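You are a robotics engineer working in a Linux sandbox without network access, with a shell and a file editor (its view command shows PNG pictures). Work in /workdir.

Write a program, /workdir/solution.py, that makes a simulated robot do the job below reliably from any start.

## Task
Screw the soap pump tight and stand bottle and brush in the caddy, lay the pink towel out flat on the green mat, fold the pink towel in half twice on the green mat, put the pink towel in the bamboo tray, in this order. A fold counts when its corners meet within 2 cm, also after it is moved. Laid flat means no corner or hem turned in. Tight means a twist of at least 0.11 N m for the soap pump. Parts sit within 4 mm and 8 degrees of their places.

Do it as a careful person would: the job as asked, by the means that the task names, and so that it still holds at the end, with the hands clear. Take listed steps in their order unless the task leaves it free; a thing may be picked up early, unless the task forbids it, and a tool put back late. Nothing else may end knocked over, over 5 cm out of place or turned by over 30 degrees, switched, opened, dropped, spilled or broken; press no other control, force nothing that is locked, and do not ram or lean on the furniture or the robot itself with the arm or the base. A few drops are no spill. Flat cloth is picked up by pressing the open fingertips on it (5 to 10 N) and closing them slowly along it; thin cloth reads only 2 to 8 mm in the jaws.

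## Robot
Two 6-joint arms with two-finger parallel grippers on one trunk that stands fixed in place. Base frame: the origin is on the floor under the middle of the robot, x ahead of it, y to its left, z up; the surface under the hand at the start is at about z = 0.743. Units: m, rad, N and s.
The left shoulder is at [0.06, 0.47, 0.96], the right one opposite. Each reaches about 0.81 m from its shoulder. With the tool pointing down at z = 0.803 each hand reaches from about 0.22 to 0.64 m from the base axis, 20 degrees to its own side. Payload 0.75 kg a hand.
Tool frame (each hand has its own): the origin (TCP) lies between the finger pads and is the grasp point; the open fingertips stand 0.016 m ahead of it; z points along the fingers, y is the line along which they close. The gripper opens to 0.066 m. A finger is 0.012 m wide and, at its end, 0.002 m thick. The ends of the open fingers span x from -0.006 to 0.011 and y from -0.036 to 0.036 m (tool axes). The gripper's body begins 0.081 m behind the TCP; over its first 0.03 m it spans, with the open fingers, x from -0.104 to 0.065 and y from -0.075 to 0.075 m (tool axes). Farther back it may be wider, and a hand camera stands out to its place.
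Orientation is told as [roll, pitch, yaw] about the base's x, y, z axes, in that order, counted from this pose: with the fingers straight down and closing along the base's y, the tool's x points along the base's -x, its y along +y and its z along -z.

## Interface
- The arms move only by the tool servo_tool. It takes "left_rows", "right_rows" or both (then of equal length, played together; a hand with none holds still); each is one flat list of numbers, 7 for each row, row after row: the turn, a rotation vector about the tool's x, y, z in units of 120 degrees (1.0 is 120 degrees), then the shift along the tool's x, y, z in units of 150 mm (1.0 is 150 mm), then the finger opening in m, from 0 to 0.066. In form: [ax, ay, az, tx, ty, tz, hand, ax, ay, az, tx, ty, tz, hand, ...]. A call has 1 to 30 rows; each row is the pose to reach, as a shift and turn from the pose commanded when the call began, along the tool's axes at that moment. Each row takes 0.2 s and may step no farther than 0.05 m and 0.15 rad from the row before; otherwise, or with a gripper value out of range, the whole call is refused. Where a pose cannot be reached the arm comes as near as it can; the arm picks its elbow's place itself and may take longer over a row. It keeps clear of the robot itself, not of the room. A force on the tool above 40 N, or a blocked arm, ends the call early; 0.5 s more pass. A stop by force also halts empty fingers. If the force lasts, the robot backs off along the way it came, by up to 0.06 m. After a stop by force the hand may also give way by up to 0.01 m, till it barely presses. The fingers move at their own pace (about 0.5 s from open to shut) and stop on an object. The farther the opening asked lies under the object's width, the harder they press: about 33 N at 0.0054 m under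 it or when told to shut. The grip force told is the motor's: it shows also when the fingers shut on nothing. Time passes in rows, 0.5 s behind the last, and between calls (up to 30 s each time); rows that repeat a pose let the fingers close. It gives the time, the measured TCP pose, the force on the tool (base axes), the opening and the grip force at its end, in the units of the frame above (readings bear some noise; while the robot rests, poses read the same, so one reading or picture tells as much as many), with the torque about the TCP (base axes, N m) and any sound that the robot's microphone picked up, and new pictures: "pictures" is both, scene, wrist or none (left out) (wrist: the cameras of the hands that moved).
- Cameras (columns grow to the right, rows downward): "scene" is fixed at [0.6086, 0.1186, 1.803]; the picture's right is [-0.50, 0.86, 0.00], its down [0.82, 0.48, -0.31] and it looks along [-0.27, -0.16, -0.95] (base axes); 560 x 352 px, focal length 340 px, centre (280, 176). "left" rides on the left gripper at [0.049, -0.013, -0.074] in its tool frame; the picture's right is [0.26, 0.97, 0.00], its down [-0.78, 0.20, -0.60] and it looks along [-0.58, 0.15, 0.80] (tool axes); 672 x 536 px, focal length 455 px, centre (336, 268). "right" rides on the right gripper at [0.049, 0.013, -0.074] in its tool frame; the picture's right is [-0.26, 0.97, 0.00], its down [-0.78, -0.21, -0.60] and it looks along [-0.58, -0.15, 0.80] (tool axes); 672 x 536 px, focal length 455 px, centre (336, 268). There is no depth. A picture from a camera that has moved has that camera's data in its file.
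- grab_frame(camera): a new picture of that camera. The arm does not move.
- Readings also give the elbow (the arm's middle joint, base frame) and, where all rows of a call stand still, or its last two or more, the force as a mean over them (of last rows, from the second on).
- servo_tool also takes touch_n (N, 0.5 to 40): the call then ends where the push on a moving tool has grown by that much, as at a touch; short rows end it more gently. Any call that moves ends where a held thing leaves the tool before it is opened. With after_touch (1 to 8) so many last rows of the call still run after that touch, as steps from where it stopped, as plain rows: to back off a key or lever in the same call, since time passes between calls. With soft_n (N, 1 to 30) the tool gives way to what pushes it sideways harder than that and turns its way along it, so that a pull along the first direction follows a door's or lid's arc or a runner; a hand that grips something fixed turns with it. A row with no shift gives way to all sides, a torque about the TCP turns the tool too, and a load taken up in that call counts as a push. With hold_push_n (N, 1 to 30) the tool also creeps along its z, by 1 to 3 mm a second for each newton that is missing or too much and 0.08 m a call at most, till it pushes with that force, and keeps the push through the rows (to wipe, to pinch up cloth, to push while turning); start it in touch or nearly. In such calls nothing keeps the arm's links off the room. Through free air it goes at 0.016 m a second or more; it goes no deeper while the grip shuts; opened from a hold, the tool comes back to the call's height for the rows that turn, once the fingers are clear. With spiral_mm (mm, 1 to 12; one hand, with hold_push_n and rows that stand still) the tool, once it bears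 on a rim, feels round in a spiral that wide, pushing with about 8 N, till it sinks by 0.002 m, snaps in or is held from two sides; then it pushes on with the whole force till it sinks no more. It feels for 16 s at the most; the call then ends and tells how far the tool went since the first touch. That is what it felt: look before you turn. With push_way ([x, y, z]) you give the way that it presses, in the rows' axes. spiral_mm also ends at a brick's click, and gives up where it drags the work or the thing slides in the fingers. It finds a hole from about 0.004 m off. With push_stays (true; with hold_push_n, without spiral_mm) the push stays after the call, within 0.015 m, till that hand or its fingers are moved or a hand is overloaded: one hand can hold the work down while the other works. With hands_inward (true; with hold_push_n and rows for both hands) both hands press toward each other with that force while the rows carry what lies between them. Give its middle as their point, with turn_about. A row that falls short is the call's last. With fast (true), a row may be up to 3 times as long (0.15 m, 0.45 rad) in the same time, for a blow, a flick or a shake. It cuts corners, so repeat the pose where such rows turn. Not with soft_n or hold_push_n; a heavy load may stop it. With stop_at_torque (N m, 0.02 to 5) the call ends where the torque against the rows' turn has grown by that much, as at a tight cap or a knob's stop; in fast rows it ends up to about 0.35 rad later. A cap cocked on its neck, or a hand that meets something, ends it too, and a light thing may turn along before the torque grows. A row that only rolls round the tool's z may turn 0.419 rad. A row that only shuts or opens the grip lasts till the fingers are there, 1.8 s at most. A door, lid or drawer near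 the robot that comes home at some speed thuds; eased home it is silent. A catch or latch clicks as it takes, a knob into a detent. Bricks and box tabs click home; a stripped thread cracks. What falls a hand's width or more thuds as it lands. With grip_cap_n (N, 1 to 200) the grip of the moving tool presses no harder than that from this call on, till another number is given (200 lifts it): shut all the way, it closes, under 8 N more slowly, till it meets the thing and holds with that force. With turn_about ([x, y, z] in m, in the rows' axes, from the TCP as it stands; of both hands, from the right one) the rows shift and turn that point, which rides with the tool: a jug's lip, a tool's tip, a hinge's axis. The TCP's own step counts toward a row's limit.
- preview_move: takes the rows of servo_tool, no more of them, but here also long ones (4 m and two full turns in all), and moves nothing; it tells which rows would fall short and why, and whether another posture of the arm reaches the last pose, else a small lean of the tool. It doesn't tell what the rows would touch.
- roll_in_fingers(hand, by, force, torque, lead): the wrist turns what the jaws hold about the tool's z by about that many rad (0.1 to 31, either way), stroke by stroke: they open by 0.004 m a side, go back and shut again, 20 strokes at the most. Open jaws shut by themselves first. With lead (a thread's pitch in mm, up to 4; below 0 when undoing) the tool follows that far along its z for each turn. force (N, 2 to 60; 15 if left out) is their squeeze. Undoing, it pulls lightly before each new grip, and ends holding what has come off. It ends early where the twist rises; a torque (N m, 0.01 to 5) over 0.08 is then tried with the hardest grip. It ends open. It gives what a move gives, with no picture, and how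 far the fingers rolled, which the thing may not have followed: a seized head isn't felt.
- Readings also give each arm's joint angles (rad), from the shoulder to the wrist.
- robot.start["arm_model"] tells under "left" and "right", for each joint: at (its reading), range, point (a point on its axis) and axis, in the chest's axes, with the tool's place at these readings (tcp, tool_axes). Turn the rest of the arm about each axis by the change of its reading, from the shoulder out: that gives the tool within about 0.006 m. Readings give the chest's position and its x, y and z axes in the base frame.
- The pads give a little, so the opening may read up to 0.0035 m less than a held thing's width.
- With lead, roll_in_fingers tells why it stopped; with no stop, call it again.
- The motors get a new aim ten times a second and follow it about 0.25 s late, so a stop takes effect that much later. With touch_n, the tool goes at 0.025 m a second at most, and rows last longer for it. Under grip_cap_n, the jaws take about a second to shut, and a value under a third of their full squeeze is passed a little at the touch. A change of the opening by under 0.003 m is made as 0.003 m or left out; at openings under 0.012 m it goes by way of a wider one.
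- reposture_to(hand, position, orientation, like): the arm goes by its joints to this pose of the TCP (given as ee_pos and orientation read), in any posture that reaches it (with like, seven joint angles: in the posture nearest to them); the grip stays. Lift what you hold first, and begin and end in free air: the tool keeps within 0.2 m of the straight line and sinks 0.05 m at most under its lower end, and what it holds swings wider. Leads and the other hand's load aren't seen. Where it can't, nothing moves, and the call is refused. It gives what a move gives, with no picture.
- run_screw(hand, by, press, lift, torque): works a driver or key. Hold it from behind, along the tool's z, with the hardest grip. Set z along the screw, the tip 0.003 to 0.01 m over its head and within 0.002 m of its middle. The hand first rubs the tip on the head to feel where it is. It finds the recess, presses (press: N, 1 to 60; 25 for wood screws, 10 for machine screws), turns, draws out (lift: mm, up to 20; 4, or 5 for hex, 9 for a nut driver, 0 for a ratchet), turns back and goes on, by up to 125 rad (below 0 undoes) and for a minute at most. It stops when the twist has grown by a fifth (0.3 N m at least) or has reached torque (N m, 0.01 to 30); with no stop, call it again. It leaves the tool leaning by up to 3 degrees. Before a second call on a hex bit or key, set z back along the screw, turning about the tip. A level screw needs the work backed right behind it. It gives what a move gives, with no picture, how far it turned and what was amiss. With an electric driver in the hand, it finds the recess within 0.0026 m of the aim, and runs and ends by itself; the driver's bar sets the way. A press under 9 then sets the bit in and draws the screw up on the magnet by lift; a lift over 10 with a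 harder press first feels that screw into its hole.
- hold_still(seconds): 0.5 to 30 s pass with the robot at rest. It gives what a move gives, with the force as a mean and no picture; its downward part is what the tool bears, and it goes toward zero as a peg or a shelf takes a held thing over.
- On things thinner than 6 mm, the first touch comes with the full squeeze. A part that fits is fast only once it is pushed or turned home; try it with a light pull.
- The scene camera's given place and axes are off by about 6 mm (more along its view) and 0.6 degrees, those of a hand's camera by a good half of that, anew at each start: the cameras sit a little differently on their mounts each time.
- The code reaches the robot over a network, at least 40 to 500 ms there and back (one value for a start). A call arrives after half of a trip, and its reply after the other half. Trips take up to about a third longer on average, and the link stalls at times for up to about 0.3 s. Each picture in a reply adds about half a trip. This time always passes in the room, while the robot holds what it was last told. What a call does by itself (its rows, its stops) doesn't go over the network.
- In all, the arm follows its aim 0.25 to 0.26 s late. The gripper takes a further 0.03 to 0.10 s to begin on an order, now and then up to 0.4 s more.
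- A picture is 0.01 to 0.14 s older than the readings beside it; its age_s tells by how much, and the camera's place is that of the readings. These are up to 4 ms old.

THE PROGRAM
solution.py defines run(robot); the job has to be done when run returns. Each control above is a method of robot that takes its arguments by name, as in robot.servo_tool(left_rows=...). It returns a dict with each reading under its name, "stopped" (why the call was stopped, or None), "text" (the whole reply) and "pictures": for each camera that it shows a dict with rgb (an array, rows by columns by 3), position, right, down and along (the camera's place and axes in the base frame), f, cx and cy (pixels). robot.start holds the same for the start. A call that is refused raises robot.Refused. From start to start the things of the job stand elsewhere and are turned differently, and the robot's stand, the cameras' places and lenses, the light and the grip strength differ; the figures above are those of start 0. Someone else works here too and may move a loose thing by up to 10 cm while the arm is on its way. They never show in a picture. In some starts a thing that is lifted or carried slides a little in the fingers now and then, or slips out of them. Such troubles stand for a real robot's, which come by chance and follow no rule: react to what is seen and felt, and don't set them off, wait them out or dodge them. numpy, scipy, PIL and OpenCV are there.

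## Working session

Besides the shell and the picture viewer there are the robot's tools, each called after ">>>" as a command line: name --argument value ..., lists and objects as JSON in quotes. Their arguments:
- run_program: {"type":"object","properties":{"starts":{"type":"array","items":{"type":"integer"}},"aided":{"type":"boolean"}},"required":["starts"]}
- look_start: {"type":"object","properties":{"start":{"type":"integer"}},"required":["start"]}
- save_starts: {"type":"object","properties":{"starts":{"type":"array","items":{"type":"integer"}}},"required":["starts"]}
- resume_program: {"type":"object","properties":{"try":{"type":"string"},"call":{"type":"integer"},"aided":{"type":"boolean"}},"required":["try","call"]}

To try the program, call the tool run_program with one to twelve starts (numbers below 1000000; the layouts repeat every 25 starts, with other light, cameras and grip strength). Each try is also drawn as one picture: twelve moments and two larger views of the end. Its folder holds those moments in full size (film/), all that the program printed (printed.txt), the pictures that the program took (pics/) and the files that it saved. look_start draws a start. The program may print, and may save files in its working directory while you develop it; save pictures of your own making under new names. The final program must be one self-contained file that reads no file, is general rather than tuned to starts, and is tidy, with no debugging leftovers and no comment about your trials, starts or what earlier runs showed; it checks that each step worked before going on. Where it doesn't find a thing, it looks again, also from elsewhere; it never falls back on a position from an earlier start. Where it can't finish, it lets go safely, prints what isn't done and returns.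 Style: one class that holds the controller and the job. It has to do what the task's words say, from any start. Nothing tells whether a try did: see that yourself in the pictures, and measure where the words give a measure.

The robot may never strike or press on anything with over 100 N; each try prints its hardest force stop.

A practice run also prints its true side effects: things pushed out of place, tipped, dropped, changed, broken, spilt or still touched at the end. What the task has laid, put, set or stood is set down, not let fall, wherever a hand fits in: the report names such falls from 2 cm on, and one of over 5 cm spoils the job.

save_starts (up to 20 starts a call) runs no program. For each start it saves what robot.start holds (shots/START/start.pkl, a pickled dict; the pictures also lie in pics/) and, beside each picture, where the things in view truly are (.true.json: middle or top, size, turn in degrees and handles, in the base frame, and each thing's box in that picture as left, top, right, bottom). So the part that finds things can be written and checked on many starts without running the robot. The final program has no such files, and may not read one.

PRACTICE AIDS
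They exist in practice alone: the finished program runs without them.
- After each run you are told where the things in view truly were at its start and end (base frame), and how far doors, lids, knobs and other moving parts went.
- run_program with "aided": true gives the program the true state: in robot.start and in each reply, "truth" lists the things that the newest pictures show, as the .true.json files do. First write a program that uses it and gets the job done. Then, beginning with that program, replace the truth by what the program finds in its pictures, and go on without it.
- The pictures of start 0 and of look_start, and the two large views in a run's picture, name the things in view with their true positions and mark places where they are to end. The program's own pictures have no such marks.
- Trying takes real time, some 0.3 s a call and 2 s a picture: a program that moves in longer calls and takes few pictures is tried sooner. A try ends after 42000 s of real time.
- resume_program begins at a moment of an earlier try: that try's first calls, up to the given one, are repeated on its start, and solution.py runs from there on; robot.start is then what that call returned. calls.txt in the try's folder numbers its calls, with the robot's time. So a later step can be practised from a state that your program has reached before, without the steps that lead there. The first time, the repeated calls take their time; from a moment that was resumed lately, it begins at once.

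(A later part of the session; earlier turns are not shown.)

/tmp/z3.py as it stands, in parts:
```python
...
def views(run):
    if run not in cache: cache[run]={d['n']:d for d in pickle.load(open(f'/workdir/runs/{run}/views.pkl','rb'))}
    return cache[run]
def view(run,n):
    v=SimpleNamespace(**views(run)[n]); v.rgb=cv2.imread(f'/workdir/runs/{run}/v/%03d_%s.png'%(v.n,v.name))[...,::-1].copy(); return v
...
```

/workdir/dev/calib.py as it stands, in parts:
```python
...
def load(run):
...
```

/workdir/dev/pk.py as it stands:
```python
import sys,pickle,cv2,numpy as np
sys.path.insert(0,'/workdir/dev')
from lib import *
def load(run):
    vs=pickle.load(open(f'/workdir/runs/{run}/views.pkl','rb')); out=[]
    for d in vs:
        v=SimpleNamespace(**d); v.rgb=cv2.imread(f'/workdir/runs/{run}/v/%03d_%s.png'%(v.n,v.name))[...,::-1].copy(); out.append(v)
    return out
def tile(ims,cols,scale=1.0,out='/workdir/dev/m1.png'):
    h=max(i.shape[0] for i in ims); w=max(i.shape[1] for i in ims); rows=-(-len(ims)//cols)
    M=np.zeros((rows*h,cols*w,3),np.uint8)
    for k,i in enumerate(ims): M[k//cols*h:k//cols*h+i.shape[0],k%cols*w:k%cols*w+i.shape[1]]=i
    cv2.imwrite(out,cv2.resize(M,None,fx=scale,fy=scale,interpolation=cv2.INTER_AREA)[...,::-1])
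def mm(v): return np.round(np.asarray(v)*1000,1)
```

```bash
cd /workdir && cat runs/038_start*/log.txt | grep RETRY | sed -E 's/^\[[ 0-9.]+\] //; s/[0-9]+ mm/N mm/' | sort | uniq -c | sort -rn | cut -c1-200; cat dev/devbase.py
```

```text
     46 RETRY RuntimeError('the lowest layer stayed') ['put_towel_away', 'stow', 'transfer']
     23 RETRY RuntimeError('the towel slipped from the fingers') ['put_towel_away', 'spread_towel', 'shake_out', 'take_diagonal', 'take_lowest_corner', 'lowest_ray']
     13 RETRY RuntimeError('the corners of the folded towel lie N mm apart') ['put_towel_away', 'fold_across', 'fold_across']
     10 RETRY RuntimeError('the corners of the first fold do not meet') ['put_towel_away', 'fold_long', 'fold_long']
      8 RETRY RuntimeError('again') ['put_towel_away', 'stow']
      6 RETRY RuntimeError('the towel slipped from the fingers') ['put_towel_away', 'spread_towel', 'shake_out', 'take_diagonal']
      6 RETRY RuntimeError("the towel's corner could not be taken") ['put_towel_away', 'spread_towel', 'shake_out', 'take_diagonal', 'take_lowest_corner']
      3 RETRY RuntimeError("the towel's corners were not found") ['put_towel_away', 'spread_towel', 'shake_out', 'take_diagonal']
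      2 RETRY RuntimeError('the towel slipped from the fingers') ['put_towel_away', 'spread_towel', 'shake_out', 'take_diagonal', 'take_lowest_corner', 'carry_cloth']
      2 RETRY RuntimeError('the towel slipped from the fingers') ['put_towel_away', 'spread_towel', 'shake_out', 'lay_out', 'lay_down', 'carry_cloth']
      2 RETRY RuntimeError('the towel could not be moved') ['put_towel_away', 'spread_towel', 'shake_out', 'lay_out', 'lay_down', 'carry_cloth']
      1 RETRY RuntimeError('the soap bottle is not where it was') ['screw_on_pump', 'put_on_pump', 'hold_bottle']
      1 RETRY RuntimeError('the right hand cannot reach [0.408 0.249 1.201]') ['put_towel_away', 'spread_towel', 'shake_out', 'take_diagonal', 'take_lowest_corner', 'move', 'line']
# ======================= development only =======================
import pickle, time, os, sys
np.set_printoptions(precision=4,suppress=True,linewidth=170)
def mm(v): return np.round(np.asarray(v)*1000,1)
OPTIONS={}
class TimeUp(BaseException): pass
class Dev(Job):
    cap=4500; cycle=0; bugs=0; depth=.036
    def __init__(self,robot):
        self.resumed=robot.start['time_s']>0.5
        self.t0=time.time(); self.lags=[]; self.views=[]; self.verbose=False
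        if self.resumed:
            s0=pickle.load(open('/workdir/shots/0/start.pkl','rb')); real=robot.start
            robot.start={**s0,**real,'pictures':s0['pictures'],'arm_model':s0['arm_model']}
        super().__init__(robot)
        try: self.variant=int(os.getcwd().split('start')[-1])
        except Exception: self.variant=0
        self.key='%.4f_%.4f_%.1f'%(robot.start['left_ee_pos'][0],robot.start['right_ee_pos'][1],robot.start['pictures'].get('scene',{}).get('f',0))
        self.truths={t['name']:t for t in robot.start.get('truth',[])}
    def say(self,*a):
        with open('log.txt','a') as f: print('[%5.1f]'%self.reading['time_s'],*a,file=f)
        if a and str(a[0]).isupper() and a[0]!='TOWEL': print('[%5.1f r%4.0f]'%(self.reading['time_s'],time.time()-self.t0),*a,flush=True)
    def truth(self,name,cam='scene'):
        if cam: self.look(cam)
        return self.truths.get(name)
    def look(self,name):
        v=super().look(name)
        for t in self.reading.get('truth',[]): self.truths[t['name']]=t
        d={k:w for k,w in vars(v).items() if k!='rgb'}; d['t']=self.reading['time_s']; d['truth']=self.reading.get('truth'); d['n']=len(self.views)
        d['pose']={h:self.pose(h) for h in HANDS}; d['white']=self.white.get(name); d['mat']=self.mat; d['width']={h:self.width(h) for h in HANDS}
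        os.makedirs('v',exist_ok=True); cv2.imwrite('v/%03d_%s.png'%(d['n'],name),v.rgb[...,::-1]); self.views.append(d); v.n=d['n']
        pickle.dump(self.views,open('views.pkl','wb')); return v
    def follow(self,paths,openings=None,free=True,**o):
        if time.time()-self.t0>self.cap: raise TimeUp()
        before={h:self.read_joints(h) for h in paths}
        s=super().follow(paths,openings,free,**o)
        for h in paths:
            a=self.arm[h]
            if not s and not o and free: self.lags.append((h,before[h],self.read_joints(h),a.command.copy(),a.way.copy(),np.array(paths[h][-2] if len(paths[h])>1 else before[h])-paths[h][-1]))
            if self.verbose or s: self.say(h,len(paths[h]),'at',mm(self.pose(h)[0]),'err',mm(self.pose(h)[0]-forward(a.links,paths[h][-1])[0]),'F',self.reading[h+'_contact_force'],'w',mm(self.width(h)),(s or '')[:200])
        return s
    def state(self,name):
        pickle.dump({k:v for k,v in vars(self).items() if k not in('variant','robot','reading','t0','views','lags','resumed')},open(name+'.pkl','wb')); self.say('state',name,'time',self.reading['time_s'])
    def restore(self,path): vars(self).update(pickle.load(open('/workdir/runs/'+path+'.pkl','rb')))
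    def adopt(self,path,sync=HANDS):
        self.restore(path)
        for h in HANDS:
            a=self.arm[h]; q=self.read_joints(h); a.goal=self.joints(h); a.command=q-sag_and_friction(a.links,q)[0]; a.way=np.zeros(6); a.bias*=0
            a.opening=self.width(h) if self.width(h)>.02 else 0.
            if h in sync: self.resync(h)
    def quick(self):
        f='/workdir/dev/cal/'+self.key+'.pkl'
        if os.path.exists(f):
            c=pickle.load(open(f,'rb')); self.mat,self.scene_error,self.white=c[:3]
            for h in HANDS:
                self.resync(h); self.arm[h].offset,self.arm[h].camera=c[3][h]; self.arm[h].goal=self.arm[h].goal+self.arm[h].offset
            self.follow({h:self.line(h,at_height(self.goal(h)[0],1.05)) for h in HANDS}); self.park(*HANDS)
        else:
            self.calibrate()
            pickle.dump((self.mat,self.scene_error,self.white,{h:(self.arm[h].offset,self.arm[h].camera) for h in HANDS}),open('cal_'+self.key+'.pkl','wb'))
        self.say('mat',self.mat)
    def tw(self):
        t=self.truth('pink towel')
        if t: self.say('TOWEL',np.int32(mm(t['own_corners'])).tolist(),t['lies_open'],t['top_z'],'tips',[np.int32(mm(self.pose(h)[0]+self.pose(h)[1]@FINGERTIP)).tolist() for h in HANDS],[float(mm(self.width(h))) for h in HANDS])
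        return t
    def mark(self,name):
        t=self.truth('pink towel')
        if t: self.say('@'+name,[np.round(mm(t['own_corners']),1).tolist(),{h:mm(self.pose(h)[0]+self.pose(h)[1]@FINGERTIP).tolist() for h in HANDS},{h:float(mm(self.width(h))) for h in HANDS}])
    def true_pose(self,shape):
        t=self.truths.get({'brush':'nail brush','caddy':'stone caddy',FILLED.name:'stone caddy','tray':'bamboo tray',DISPENSER.name:'soap bottle'}.get(shape.name,shape.name))
        return t
    def seen(self,shape,pose,quality=None,before=None):
        t=self.true_pose(shape)
        if pose is None: self.say('  see',shape.name,'NONE'); return
        c=placed(pose,np.array({'soap pump':[.0055,0,.0215],'caddy':[0,0,.017],FILLED.name:[0,0,.017],'brush':[0,0,.033],'tray':[0,0,.011]}.get(shape.name,[0,0,.054])))
        self.say('  see',shape.name,mm(pose[0]).tolist(),'tilt %.0f'%np.degrees(np.arccos(np.clip(pose[1][2,2],-1,1))),'err',t and mm(c-t['centre']).tolist(),'' if quality is None else 'q %.2f'%quality,'' if before is None else 'moved %s'%mm(pose[0]-before[0]).tolist())
    def truth_line(self,*shapes):
        if not self.truths: return
        self.look('left'); self.say('  true',*[(s.name[-5:],np.int32(mm(t['centre'])).tolist(),t['yaw'],t['tilt']) for s in shapes for t in [self.true_pose(s)] if t],'F',self.reading['left_contact_force'],'T',self.reading['left_ft_torque'])
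    def option(self,name,*values):
        v=values[OPTIONS.get(name,lambda n,c:0)(self.variant,self.cycle)%len(values)]; self.say('option',name,v); return v
    def pushing(self): return self.variant%3!=2
    def tail(self):
        return ' | '.join(l for l in self.reading['text'].split('\n') if not l.startswith(('left_','right_','chest','time_s','truth')))[:500]
    def done(self): pickle.dump(self.lags,open('lags.pkl','wb'))
    order=None
    def note_flat(self):
        t=self.truth('pink towel')
        if t:
            C=np.array(t['own_corners']); self.order=[int(np.argmax(C[:,:2]@w)) for w in ([-1,-1],[1,-1],[1,1],[-1,1])]
            self.say('FLAT',t['lies_open'],self.laid_by); self.say('order',self.order); self.mark('flat')
        self.state('flat%d'%self.cycle)
    def report(self,name):
        t=self.truth('pink towel')
        if not t or not self.order: return
        C=np.array(t['own_corners'])[self.order]; D=norm(C[:,None,:2]-C[:,:2])
        if name=='FOLD1': self.say(name,np.int32(mm([C[2]-C[3],C[1]-C[0]])).tolist())
        else: self.say(name,mm(D.max()),np.int32(mm(C-C[0])).tolist())
    def fold_long(self,*a):
        try: return super().fold_long(*a)
        finally: self.report('FOLD1'); self.state('fold1_%d'%self.cycle)
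    def fold_across(self,*a):
        try: self.corner=super().fold_across(*a); return self.corner
        finally: self.report('FOLD2'); self.state('fold2_%d'%self.cycle)
    def stow(self,*a):
        try: return super().stow(*a)
        finally: self.report('TRAY')
    def trouble(self,e):
        import traceback
        self.say('RETRY',repr(e),[f.name for f in traceback.extract_tb(e.__traceback__)][1:]); self.tw()
        if self.steps_done>=3: self.cycle+=1
        if not isinstance(e,RuntimeError):
            self.bugs+=1; self.say('BUG',traceback.format_exc()[-700:])
            if self.bugs>1: raise TimeUp()
    def probe(self,name,spot):
        axes=tool_axes(self.outward('right',spot)); rows=[]
        self.trace({'right':[spot+.06*UP,spot+.034*UP]},{'right':[axes]*2},openings={'right':.014})
        for height in np.arange(.028 if name!='floor' else .01,-.013,-.003):
            self.trace({'right':[spot+height*UP]},{'right':[axes]},.008,free=False)
            rest=placed(self.pose('right'),FINGERTIP)[2]-spot[2]; rows.append([float(mm(height)),float(mm(rest)),self.reading['right_contact_force'][2]])
            if rest-height>.009: break
        self.say('probe',name,[mm(spot).tolist(),rows]); self.trace({'right':[spot+.06*UP]},{'right':[axes]})
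    def side_looks(self,top,outer,floor,frame):
        yaw=heading(frame[:,0]); self.say('side',[mm(floor).tolist(),round(float(yaw),3)])
        for distance,slant,bearing in ((.22,.95,1.5+yaw),(.17,.85,2.7)):
            try: self.say('sideview',self.watch('right',outer,distance,slant,bearing).n)
            except RuntimeError: pass
        c=at_height(top,floor[2]); self.travel('right',c+.15*UP,tool_axes(self.outward('right',c)))
        for name,d in (('corner',[-.022,.022,0]),('edge',[-.022,.11,0]),('middle',[-.15,.08,0])): self.probe(name,c+frame@d)
        if self.variant%2: self.probe('floor',at_height(floor+frame@[.128,0,0],floor[2]))
        self.rise('right'); self.mark('patted')
Failure=RuntimeError
```

```bash
cd /workdir && cat > /tmp/z9.py <<'E'
import pickle,glob,numpy as np,sys
for r in sorted(glob.glob('/workdir/runs/%s_*'%sys.argv[1])):
    V=pickle.load(open(r+'/views.pkl','rb')); last={}
    for d in V:
        for t in d['truth'] or []:
            n=t['name']
            if n in('pink towel','soap pump','soap bottle','nail brush') or 'centre' not in t: continue
            p=np.r_[np.array(t['centre'])*1000,t.get('yaw',0)]
            if n in last and (np.abs(p-last[n][0])[:3].max()>4 or abs(p[3]-last[n][0][3])>2): print(r[-3:],n,'t %.0f..%.0f'%(last[n][1],d['t']),'view',d['n'],np.int32(last[n][0]),'->',np.int32(p))
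            last[n]=(p,d['t'])
E
python3 /tmp/z9.py 038
```

```text
760 bamboo tray t 1167..1182 view 258 [ 370 -394  751  -90] -> [ 365 -389  751  -91]
900 bamboo tray t 1318..1328 view 297 [ 369 -394  751  -91] -> [ 378 -388  751  -90]
903 bamboo tray t 136..143 view 34 [ 420 -395  751  -90] -> [ 421 -405  751  -93]
906 bamboo tray t 862..872 view 203 [ 370 -397  751  -91] -> [ 367 -392  751  -91]
907 bamboo tray t 2042..2055 view 425 [ 368 -343  751  -90] -> [ 365 -337  751  -90]
909 bamboo tray t 1167..1187 view 260 [ 369 -394  751  -90] -> [ 373 -384  751  -90]
909 bamboo tray t 1187..1188 view 261 [ 373 -384  751  -90] -> [ 359 -373  766  -95]
909 bamboo tray t 1188..1200 view 262 [ 359 -373  766  -95] -> [ 379  -81 1315  -57]
909 bamboo tray t 1212..1228 view 267 [ 378  -81 1318  -56] -> [ 475 -203  754  -84]
909 bamboo tray t 1283..1290 view 280 [ 475 -203  754  -84] -> [ 479 -214  754  -86]
909 bamboo tray t 1290..1298 view 281 [ 479 -214  754  -86] -> [ 494 -221  754  -89]
909 bamboo tray t 1359..1361 view 295 [ 497 -221  754  -89] -> [ 514 -219  754  -88]
909 bamboo tray t 2289..2291 view 502 [ 517 -221  754  -88] -> [ 528 -224  754  -91]
909 bamboo tray t 2680..2700 view 591 [ 528 -225  754  -90] -> [ 533 -224  754  -90]
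919 bamboo tray t 716..723 view 150 [ 420 -345  751  -90] -> [ 421 -359  751  -94]
```

```bash
cd /workdir && awk -F'[][]' '$2+0>1120 && $2+0<1232' runs/038_start909/log.txt | cut -c1-260; for x in "760 1150 1185" "900 1300 1330" "906 850 875" "907 2030 2056" "903 125 145" "919 705 725"; do set -- $x; echo == $1; awk -F'[][]' -v a=$2 -v b=$3 '$2+0>a && $2+0<b' runs/038_start$1/log.txt | grep -v '@' | cut -c1-200; done; python3 - <<'E'
import sys; sys.path.insert(0,'/tmp')
from z3 import *
V=views('038_start909'); tile([view('038_start909',n).rgb for n in range(256,263)],4,.7)
E
```

```text
[1125.7] tip [ 375.5 -147.5 1177.1] [-0.2 -4.7  2.5]
[1125.7] TOWEL [[395, -127, 1414], [418, -120, 1206], [396, -145, 1419], [396, -130, 1424]] 0.1 1.469 tips [[346, -90, 1158], [374, -102, 1455]] [65.6, 6.5]
[1131.0] length 277 width 4.1
[1131.0] TOWEL [[395, -127, 1414], [417, -116, 1206], [396, -145, 1420], [396, -130, 1424]] 0.1 1.469 tips [[383, -165, 1191], [374, -102, 1455]] [4.1, 6.5]
[1136.7] left 28 at [ 372.4 -151.8 1221.5] err [  10.7 -298.7  105. ] F [-0.4, -0.4, -1.4] w 3.7 out of reach
[1136.7] right 28 at [ 384.5 -334.3 1338.8] err [  22.9 -187.4  222.3] F [2.3, 0.0, 8.2] w 65.6 out of reach
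[1136.7] RETRY RuntimeError('the towel slipped from the fingers') ['put_towel_away', 'spread_towel', 'shake_out', 'take_diagonal']
[1136.7] TOWEL [[352, -256, 975], [400, -131, 1160], [359, -311, 995], [291, -175, 833]] 0.14 1.243 tips [[379, -166, 1219], [392, -333, 1324]] [3.7, 65.6]
[1146.0] left 21 at [ 374.8 -161.9 1184.2] err [  -3.5 -234.4  124.6] F [-24.2, 7.0, -9.2] w 3.7 out of reach
[1148.4] left 491 at [ 372.  -165.6 1177.3] err [  -7.  -237.4  367.8] F [-11.7, -12.2, -0.1] w 3.7 out of reach
[1150.0] left 7 at [ 370.7 -166.8 1180. ] err [-30.8 -16.    2.8] F [-10.1, 13.3, -4.1] w 25.8 out of reach
[1152.4] left 40 at [ 392.5 -158.8 1172.1] err [ 121.5 -744.4   93.7] F [2.7, -21.0, 0.2] w 66.0 out of reach
[1152.4] right 1 at [ 270.  -584.5 1077.3] err [-1.1  0.6 -1.2] F [-3.6, 1.8, -5.9] w 65.6 out of reach
[1163.6] sheet [ 369.6 -220.3  743. ] [167.3 214.7] area 0.218 [2.21 1.97 1.47 1.7 ] [np.False_, np.False_] False
[1163.6] TOWEL [[389, -221, 746], [465, -285, 771], [411, -266, 746], [332, -148, 746]] 0.2 0.814 tips [[267, 586, 1059], [269, -583, 1061]] [66.0, 65.6]
[1166.8] heap 0 [ 452.9 -277.1    0. ]
[1171.4] press [-1.6] rise [-3.5] [[0.2, 3.5, 2.0]]
[1172.3] press [-2.] rise [-5.1] [[0.5, 2.7, 1.6]]
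[1173.1] press [-0.] rise [-7.1] [[0.6, 2.8, 3.5]]
[1187.1] drift [[3.2, -2.5, -3.5]]
[1187.1] @shut [[[388.0, -221.0, 746.0], [468.0, -277.0, 771.0], [412.0, -265.0, 746.0], [332.0, -148.0, 746.0]], {'left': [264.2, 586.1, 1058.8], 'right': [456.1, -279.6, 745.5]}, {'left': 66.0, 'right': 11.9}]
[1188.4] width [11.2]
[1188.4] @lifted [[[388.0, -221.0, 746.0], [462.0, -275.0, 796.0], [414.0, -265.0, 746.0], [332.0, -148.0, 746.0]], {'left': [264.2, 586.1, 1058.9], 'right': [449.3, -276.5, 770.6]}, {'left': 66.0, 'right': 11.2}]
[1206.4] tip [348.   23.6 991.8] [ 0.  -4.4  2.5]
[1206.4] TOWEL [[462, -51, 1278], [363, -117, 1453], [415, -108, 1091], [353, 22, 992]] 0.11 1.455 tips [[317, 75, 977], [379, -95, 1446]] [66.0, 9.9]
[1211.7] length 475 width 1.4
[1211.7] TOWEL [[459, -49, 1278], [363, -117, 1454], [420, -111, 1092], [339, 46, 996]] 0.1 1.456 tips [[353, 2, 1017], [379, -96, 1447]] [1.4, 9.9]
== 760
[1159.8] VIEWS [[249, 252, 253, 254], [364.4, -396.0, 746.0], np.float64(-0.0014925418651359212), [454.8, -456.6, 746.0], [466.8, -468.9, 746.0], 17.2, 18.6, 0.00953125]
[1166.6] sheet [ 348.4 -394.   743. ] [215.2 162.5] area 0.234 [1.82 1.72 1.62 1.7 ] [np.False_, np.False_] False
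[1166.6] TOWEL [[452, -468, 749], [458, -460, 754], [466, -460, 759], [461, -455, 772]] 0.23 0.792 tips [[267, 585, 1061], [269, -584, 1059]] [66.0, 66.0]
[1166.6] OPT [1, 0.039, 0.004, 0, 0.4]
[1166.6] inward [np.float64(2.4016175280311156), np.float64(2.354701948327209)]
[1172.8] press [-0.2] rise [-3.3] [[1.6, 0.8, 3.0]]
[1181.7] drift [[3.2, 2.6, 1.2]]
[1183.1] width [8.8]
[1183.1] gripview 260 63452
[1183.1] RETRY RuntimeError('the lowest layer stayed') ['put_towel_away', 'stow', 'transfer']
[1183.1] TOWEL [[450, -451, 775], [453, -448, 788], [460, -449, 801], [448, -449, 809]] 0.21 0.814 tips [[267, 586, 1061], [435, -437, 771]] [66.0, 8.8]
== 900
[1301.0] VIEWS [[287, 290, 291, 292], [366.0, -398.7, 746.0], np.float64(-0.008930399690838753), [462.2, -450.1, 746.0], [465.0, -450.2, 746.0], 2.8, 3.9, 0.00796875]
[1302.9] RETRY RuntimeError('again') ['put_towel_away', 'stow']
[1302.9] TOWEL [[465, -452, 754], [469, -433, 756], [462, -436, 752], [273, -458, 750]] 0.28 0.795 tips [[267, 585, 1061], [537, -527, 946]] [65.7, 66.0]
[1315.1] sheet [ 337.1 -374.5  743. ] [266.3 179.3] area 0.289 [1.72 2.51 1.74 2.47] [np.False_, np.False_] False
[1315.1] TOWEL [[465, -452, 754], [469, -433, 756], [462, -436, 752], [273, -458, 750]] 0.28 0.795 tips [[270, 583, 1062], [267, -584, 1061]] [65.7, 66.0]
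[1318.1] heap 0 [ 457.2 -424.6    0. ]
[1323.0] press [-2.2] rise [-3.3] [[2.0, 0.6, 1.1]]
[1323.9] press [-0.] rise [-5.4] [[2.8, 0.9, 3.2]]
[1328.5] drift [[5.0, -1.6, -2.3]]
== 906
[854.7] VIEWS [[194, 197, 198, 199], [372.1, -402.1, 746.0], np.float64(-0.0194879996474826), [442.2, -453.3, 746.0], [461.8, -453.7, 746.0], 19.6, 18.6, 0.003125]
[861.7] sheet [ 352.5 -378.6  743. ] [223.4 159.7] area 0.232 [1.84 1.78 1.37 1.89] [np.False_, np.False_] False
[861.7] TOWEL [[457, -435, 757], [453, -441, 762], [462, -450, 768], [448, -457, 768]] 0.22 0.793 tips [[268, 584, 1063], [270, -583, 1060]] [65.8, 66.0]
[861.7] OPT [1, 0.039, 0.004, 0.012, 1.0]
[861.7] inward [np.float64(2.281334763004926), np.float64(2.3367064905448625)]
[867.7] press [1.1] rise [-3.3] [[-1.5, -1.6, 4.3]]
[872.1] drift [[2.0, -0.4, 1.8]]
[873.4] width [8.8]
[873.4] gripview 205 78983
[873.4] RETRY RuntimeError('the lowest layer stayed') ['put_towel_away', 'stow', 'transfer']
[873.4] TOWEL [[444, -427, 781], [445, -428, 788], [452, -439, 795], [439, -436, 790]] 0.2 0.821 tips [[268, 584, 1063], [431, -419, 771]] [65.8, 8.8]
== 907
[2034.3] VIEWS [[416, 419, 420, 421], [365.0, -347.0, 746.0], np.float64(-0.0002143572342134803), [449.5, -401.3, 746.0], [452.2, -402.1, 746.0], 2.8, 2.8, 0.02609375]
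[2041.7] sheet [ 344.7 -332.5  743. ] [213.3 167.7] area 0.256 [1.67 1.74 1.66 1.76] [np.False_, np.False_] False
[2041.7] TOWEL [[455, -395, 763], [458, -387, 757], [455, -399, 774], [458, -388, 770]] 0.24 0.784 tips [[269, 585, 1062], [270, -584, 1059]] [66.0, 66.0]
[2041.7] OPT [1, 0.039, 0.004, 0.012, 1.0]
[2041.7] inward [np.float64(2.3918934155908005), np.float64(2.3559801329581314)]
[2048.8] press [0.] rise [-3.3] [[0.0, -1.0, 3.3]]
[2054.6] drift [[3.1, -0.3, 0.9]]
== 903
[125.5] length 458 width 2.1
[125.5] TOWEL [[374, -35, 994], [374, -151, 1119], [361, -121, 1447], [379, -123, 1223]] 0.09 1.476 tips [[386, -57, 1019], [376, -98, 1452]] [2.1, 2.6]
[132.6] TOWEL [[202, 220, 1043], [202, 77, 824], [206, -278, 1039], [179, -131, 796]] 0.22 1.056 tips [[206, 206, 1011], [207, -271, 1012]] [2.1, 2.3]
[136.5] TOWEL [[502, 226, 791], [335, 77, 746], [502, -286, 786], [303, -128, 750]] 0.52 0.804 tips [[506, 213, 759], [503, -277, 760]] [2.1, 2.3]
[142.7] flap right [ 303.3 -124.7    0. ] [ 0.9772  0.2124 -0.    ]
== 919
[711.9] TOWEL [[227, -79, 831], [196, -241, 1031], [212, 114, 791], [193, 277, 1034]] 0.19 1.047 tips [[209, 254, 1013], [207, -226, 1009]] [2.7, 2.7]
[716.2] TOWEL [[301, -87, 746], [493, -247, 784], [295, 104, 749], [483, 275, 780]] 0.56 0.796 tips [[498, 251, 757], [502, -233, 761]] [2.7, 2.7]
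[723.2] flap right [302. -86.   0.] [ 0.9802  0.1982 -0.    ]
```

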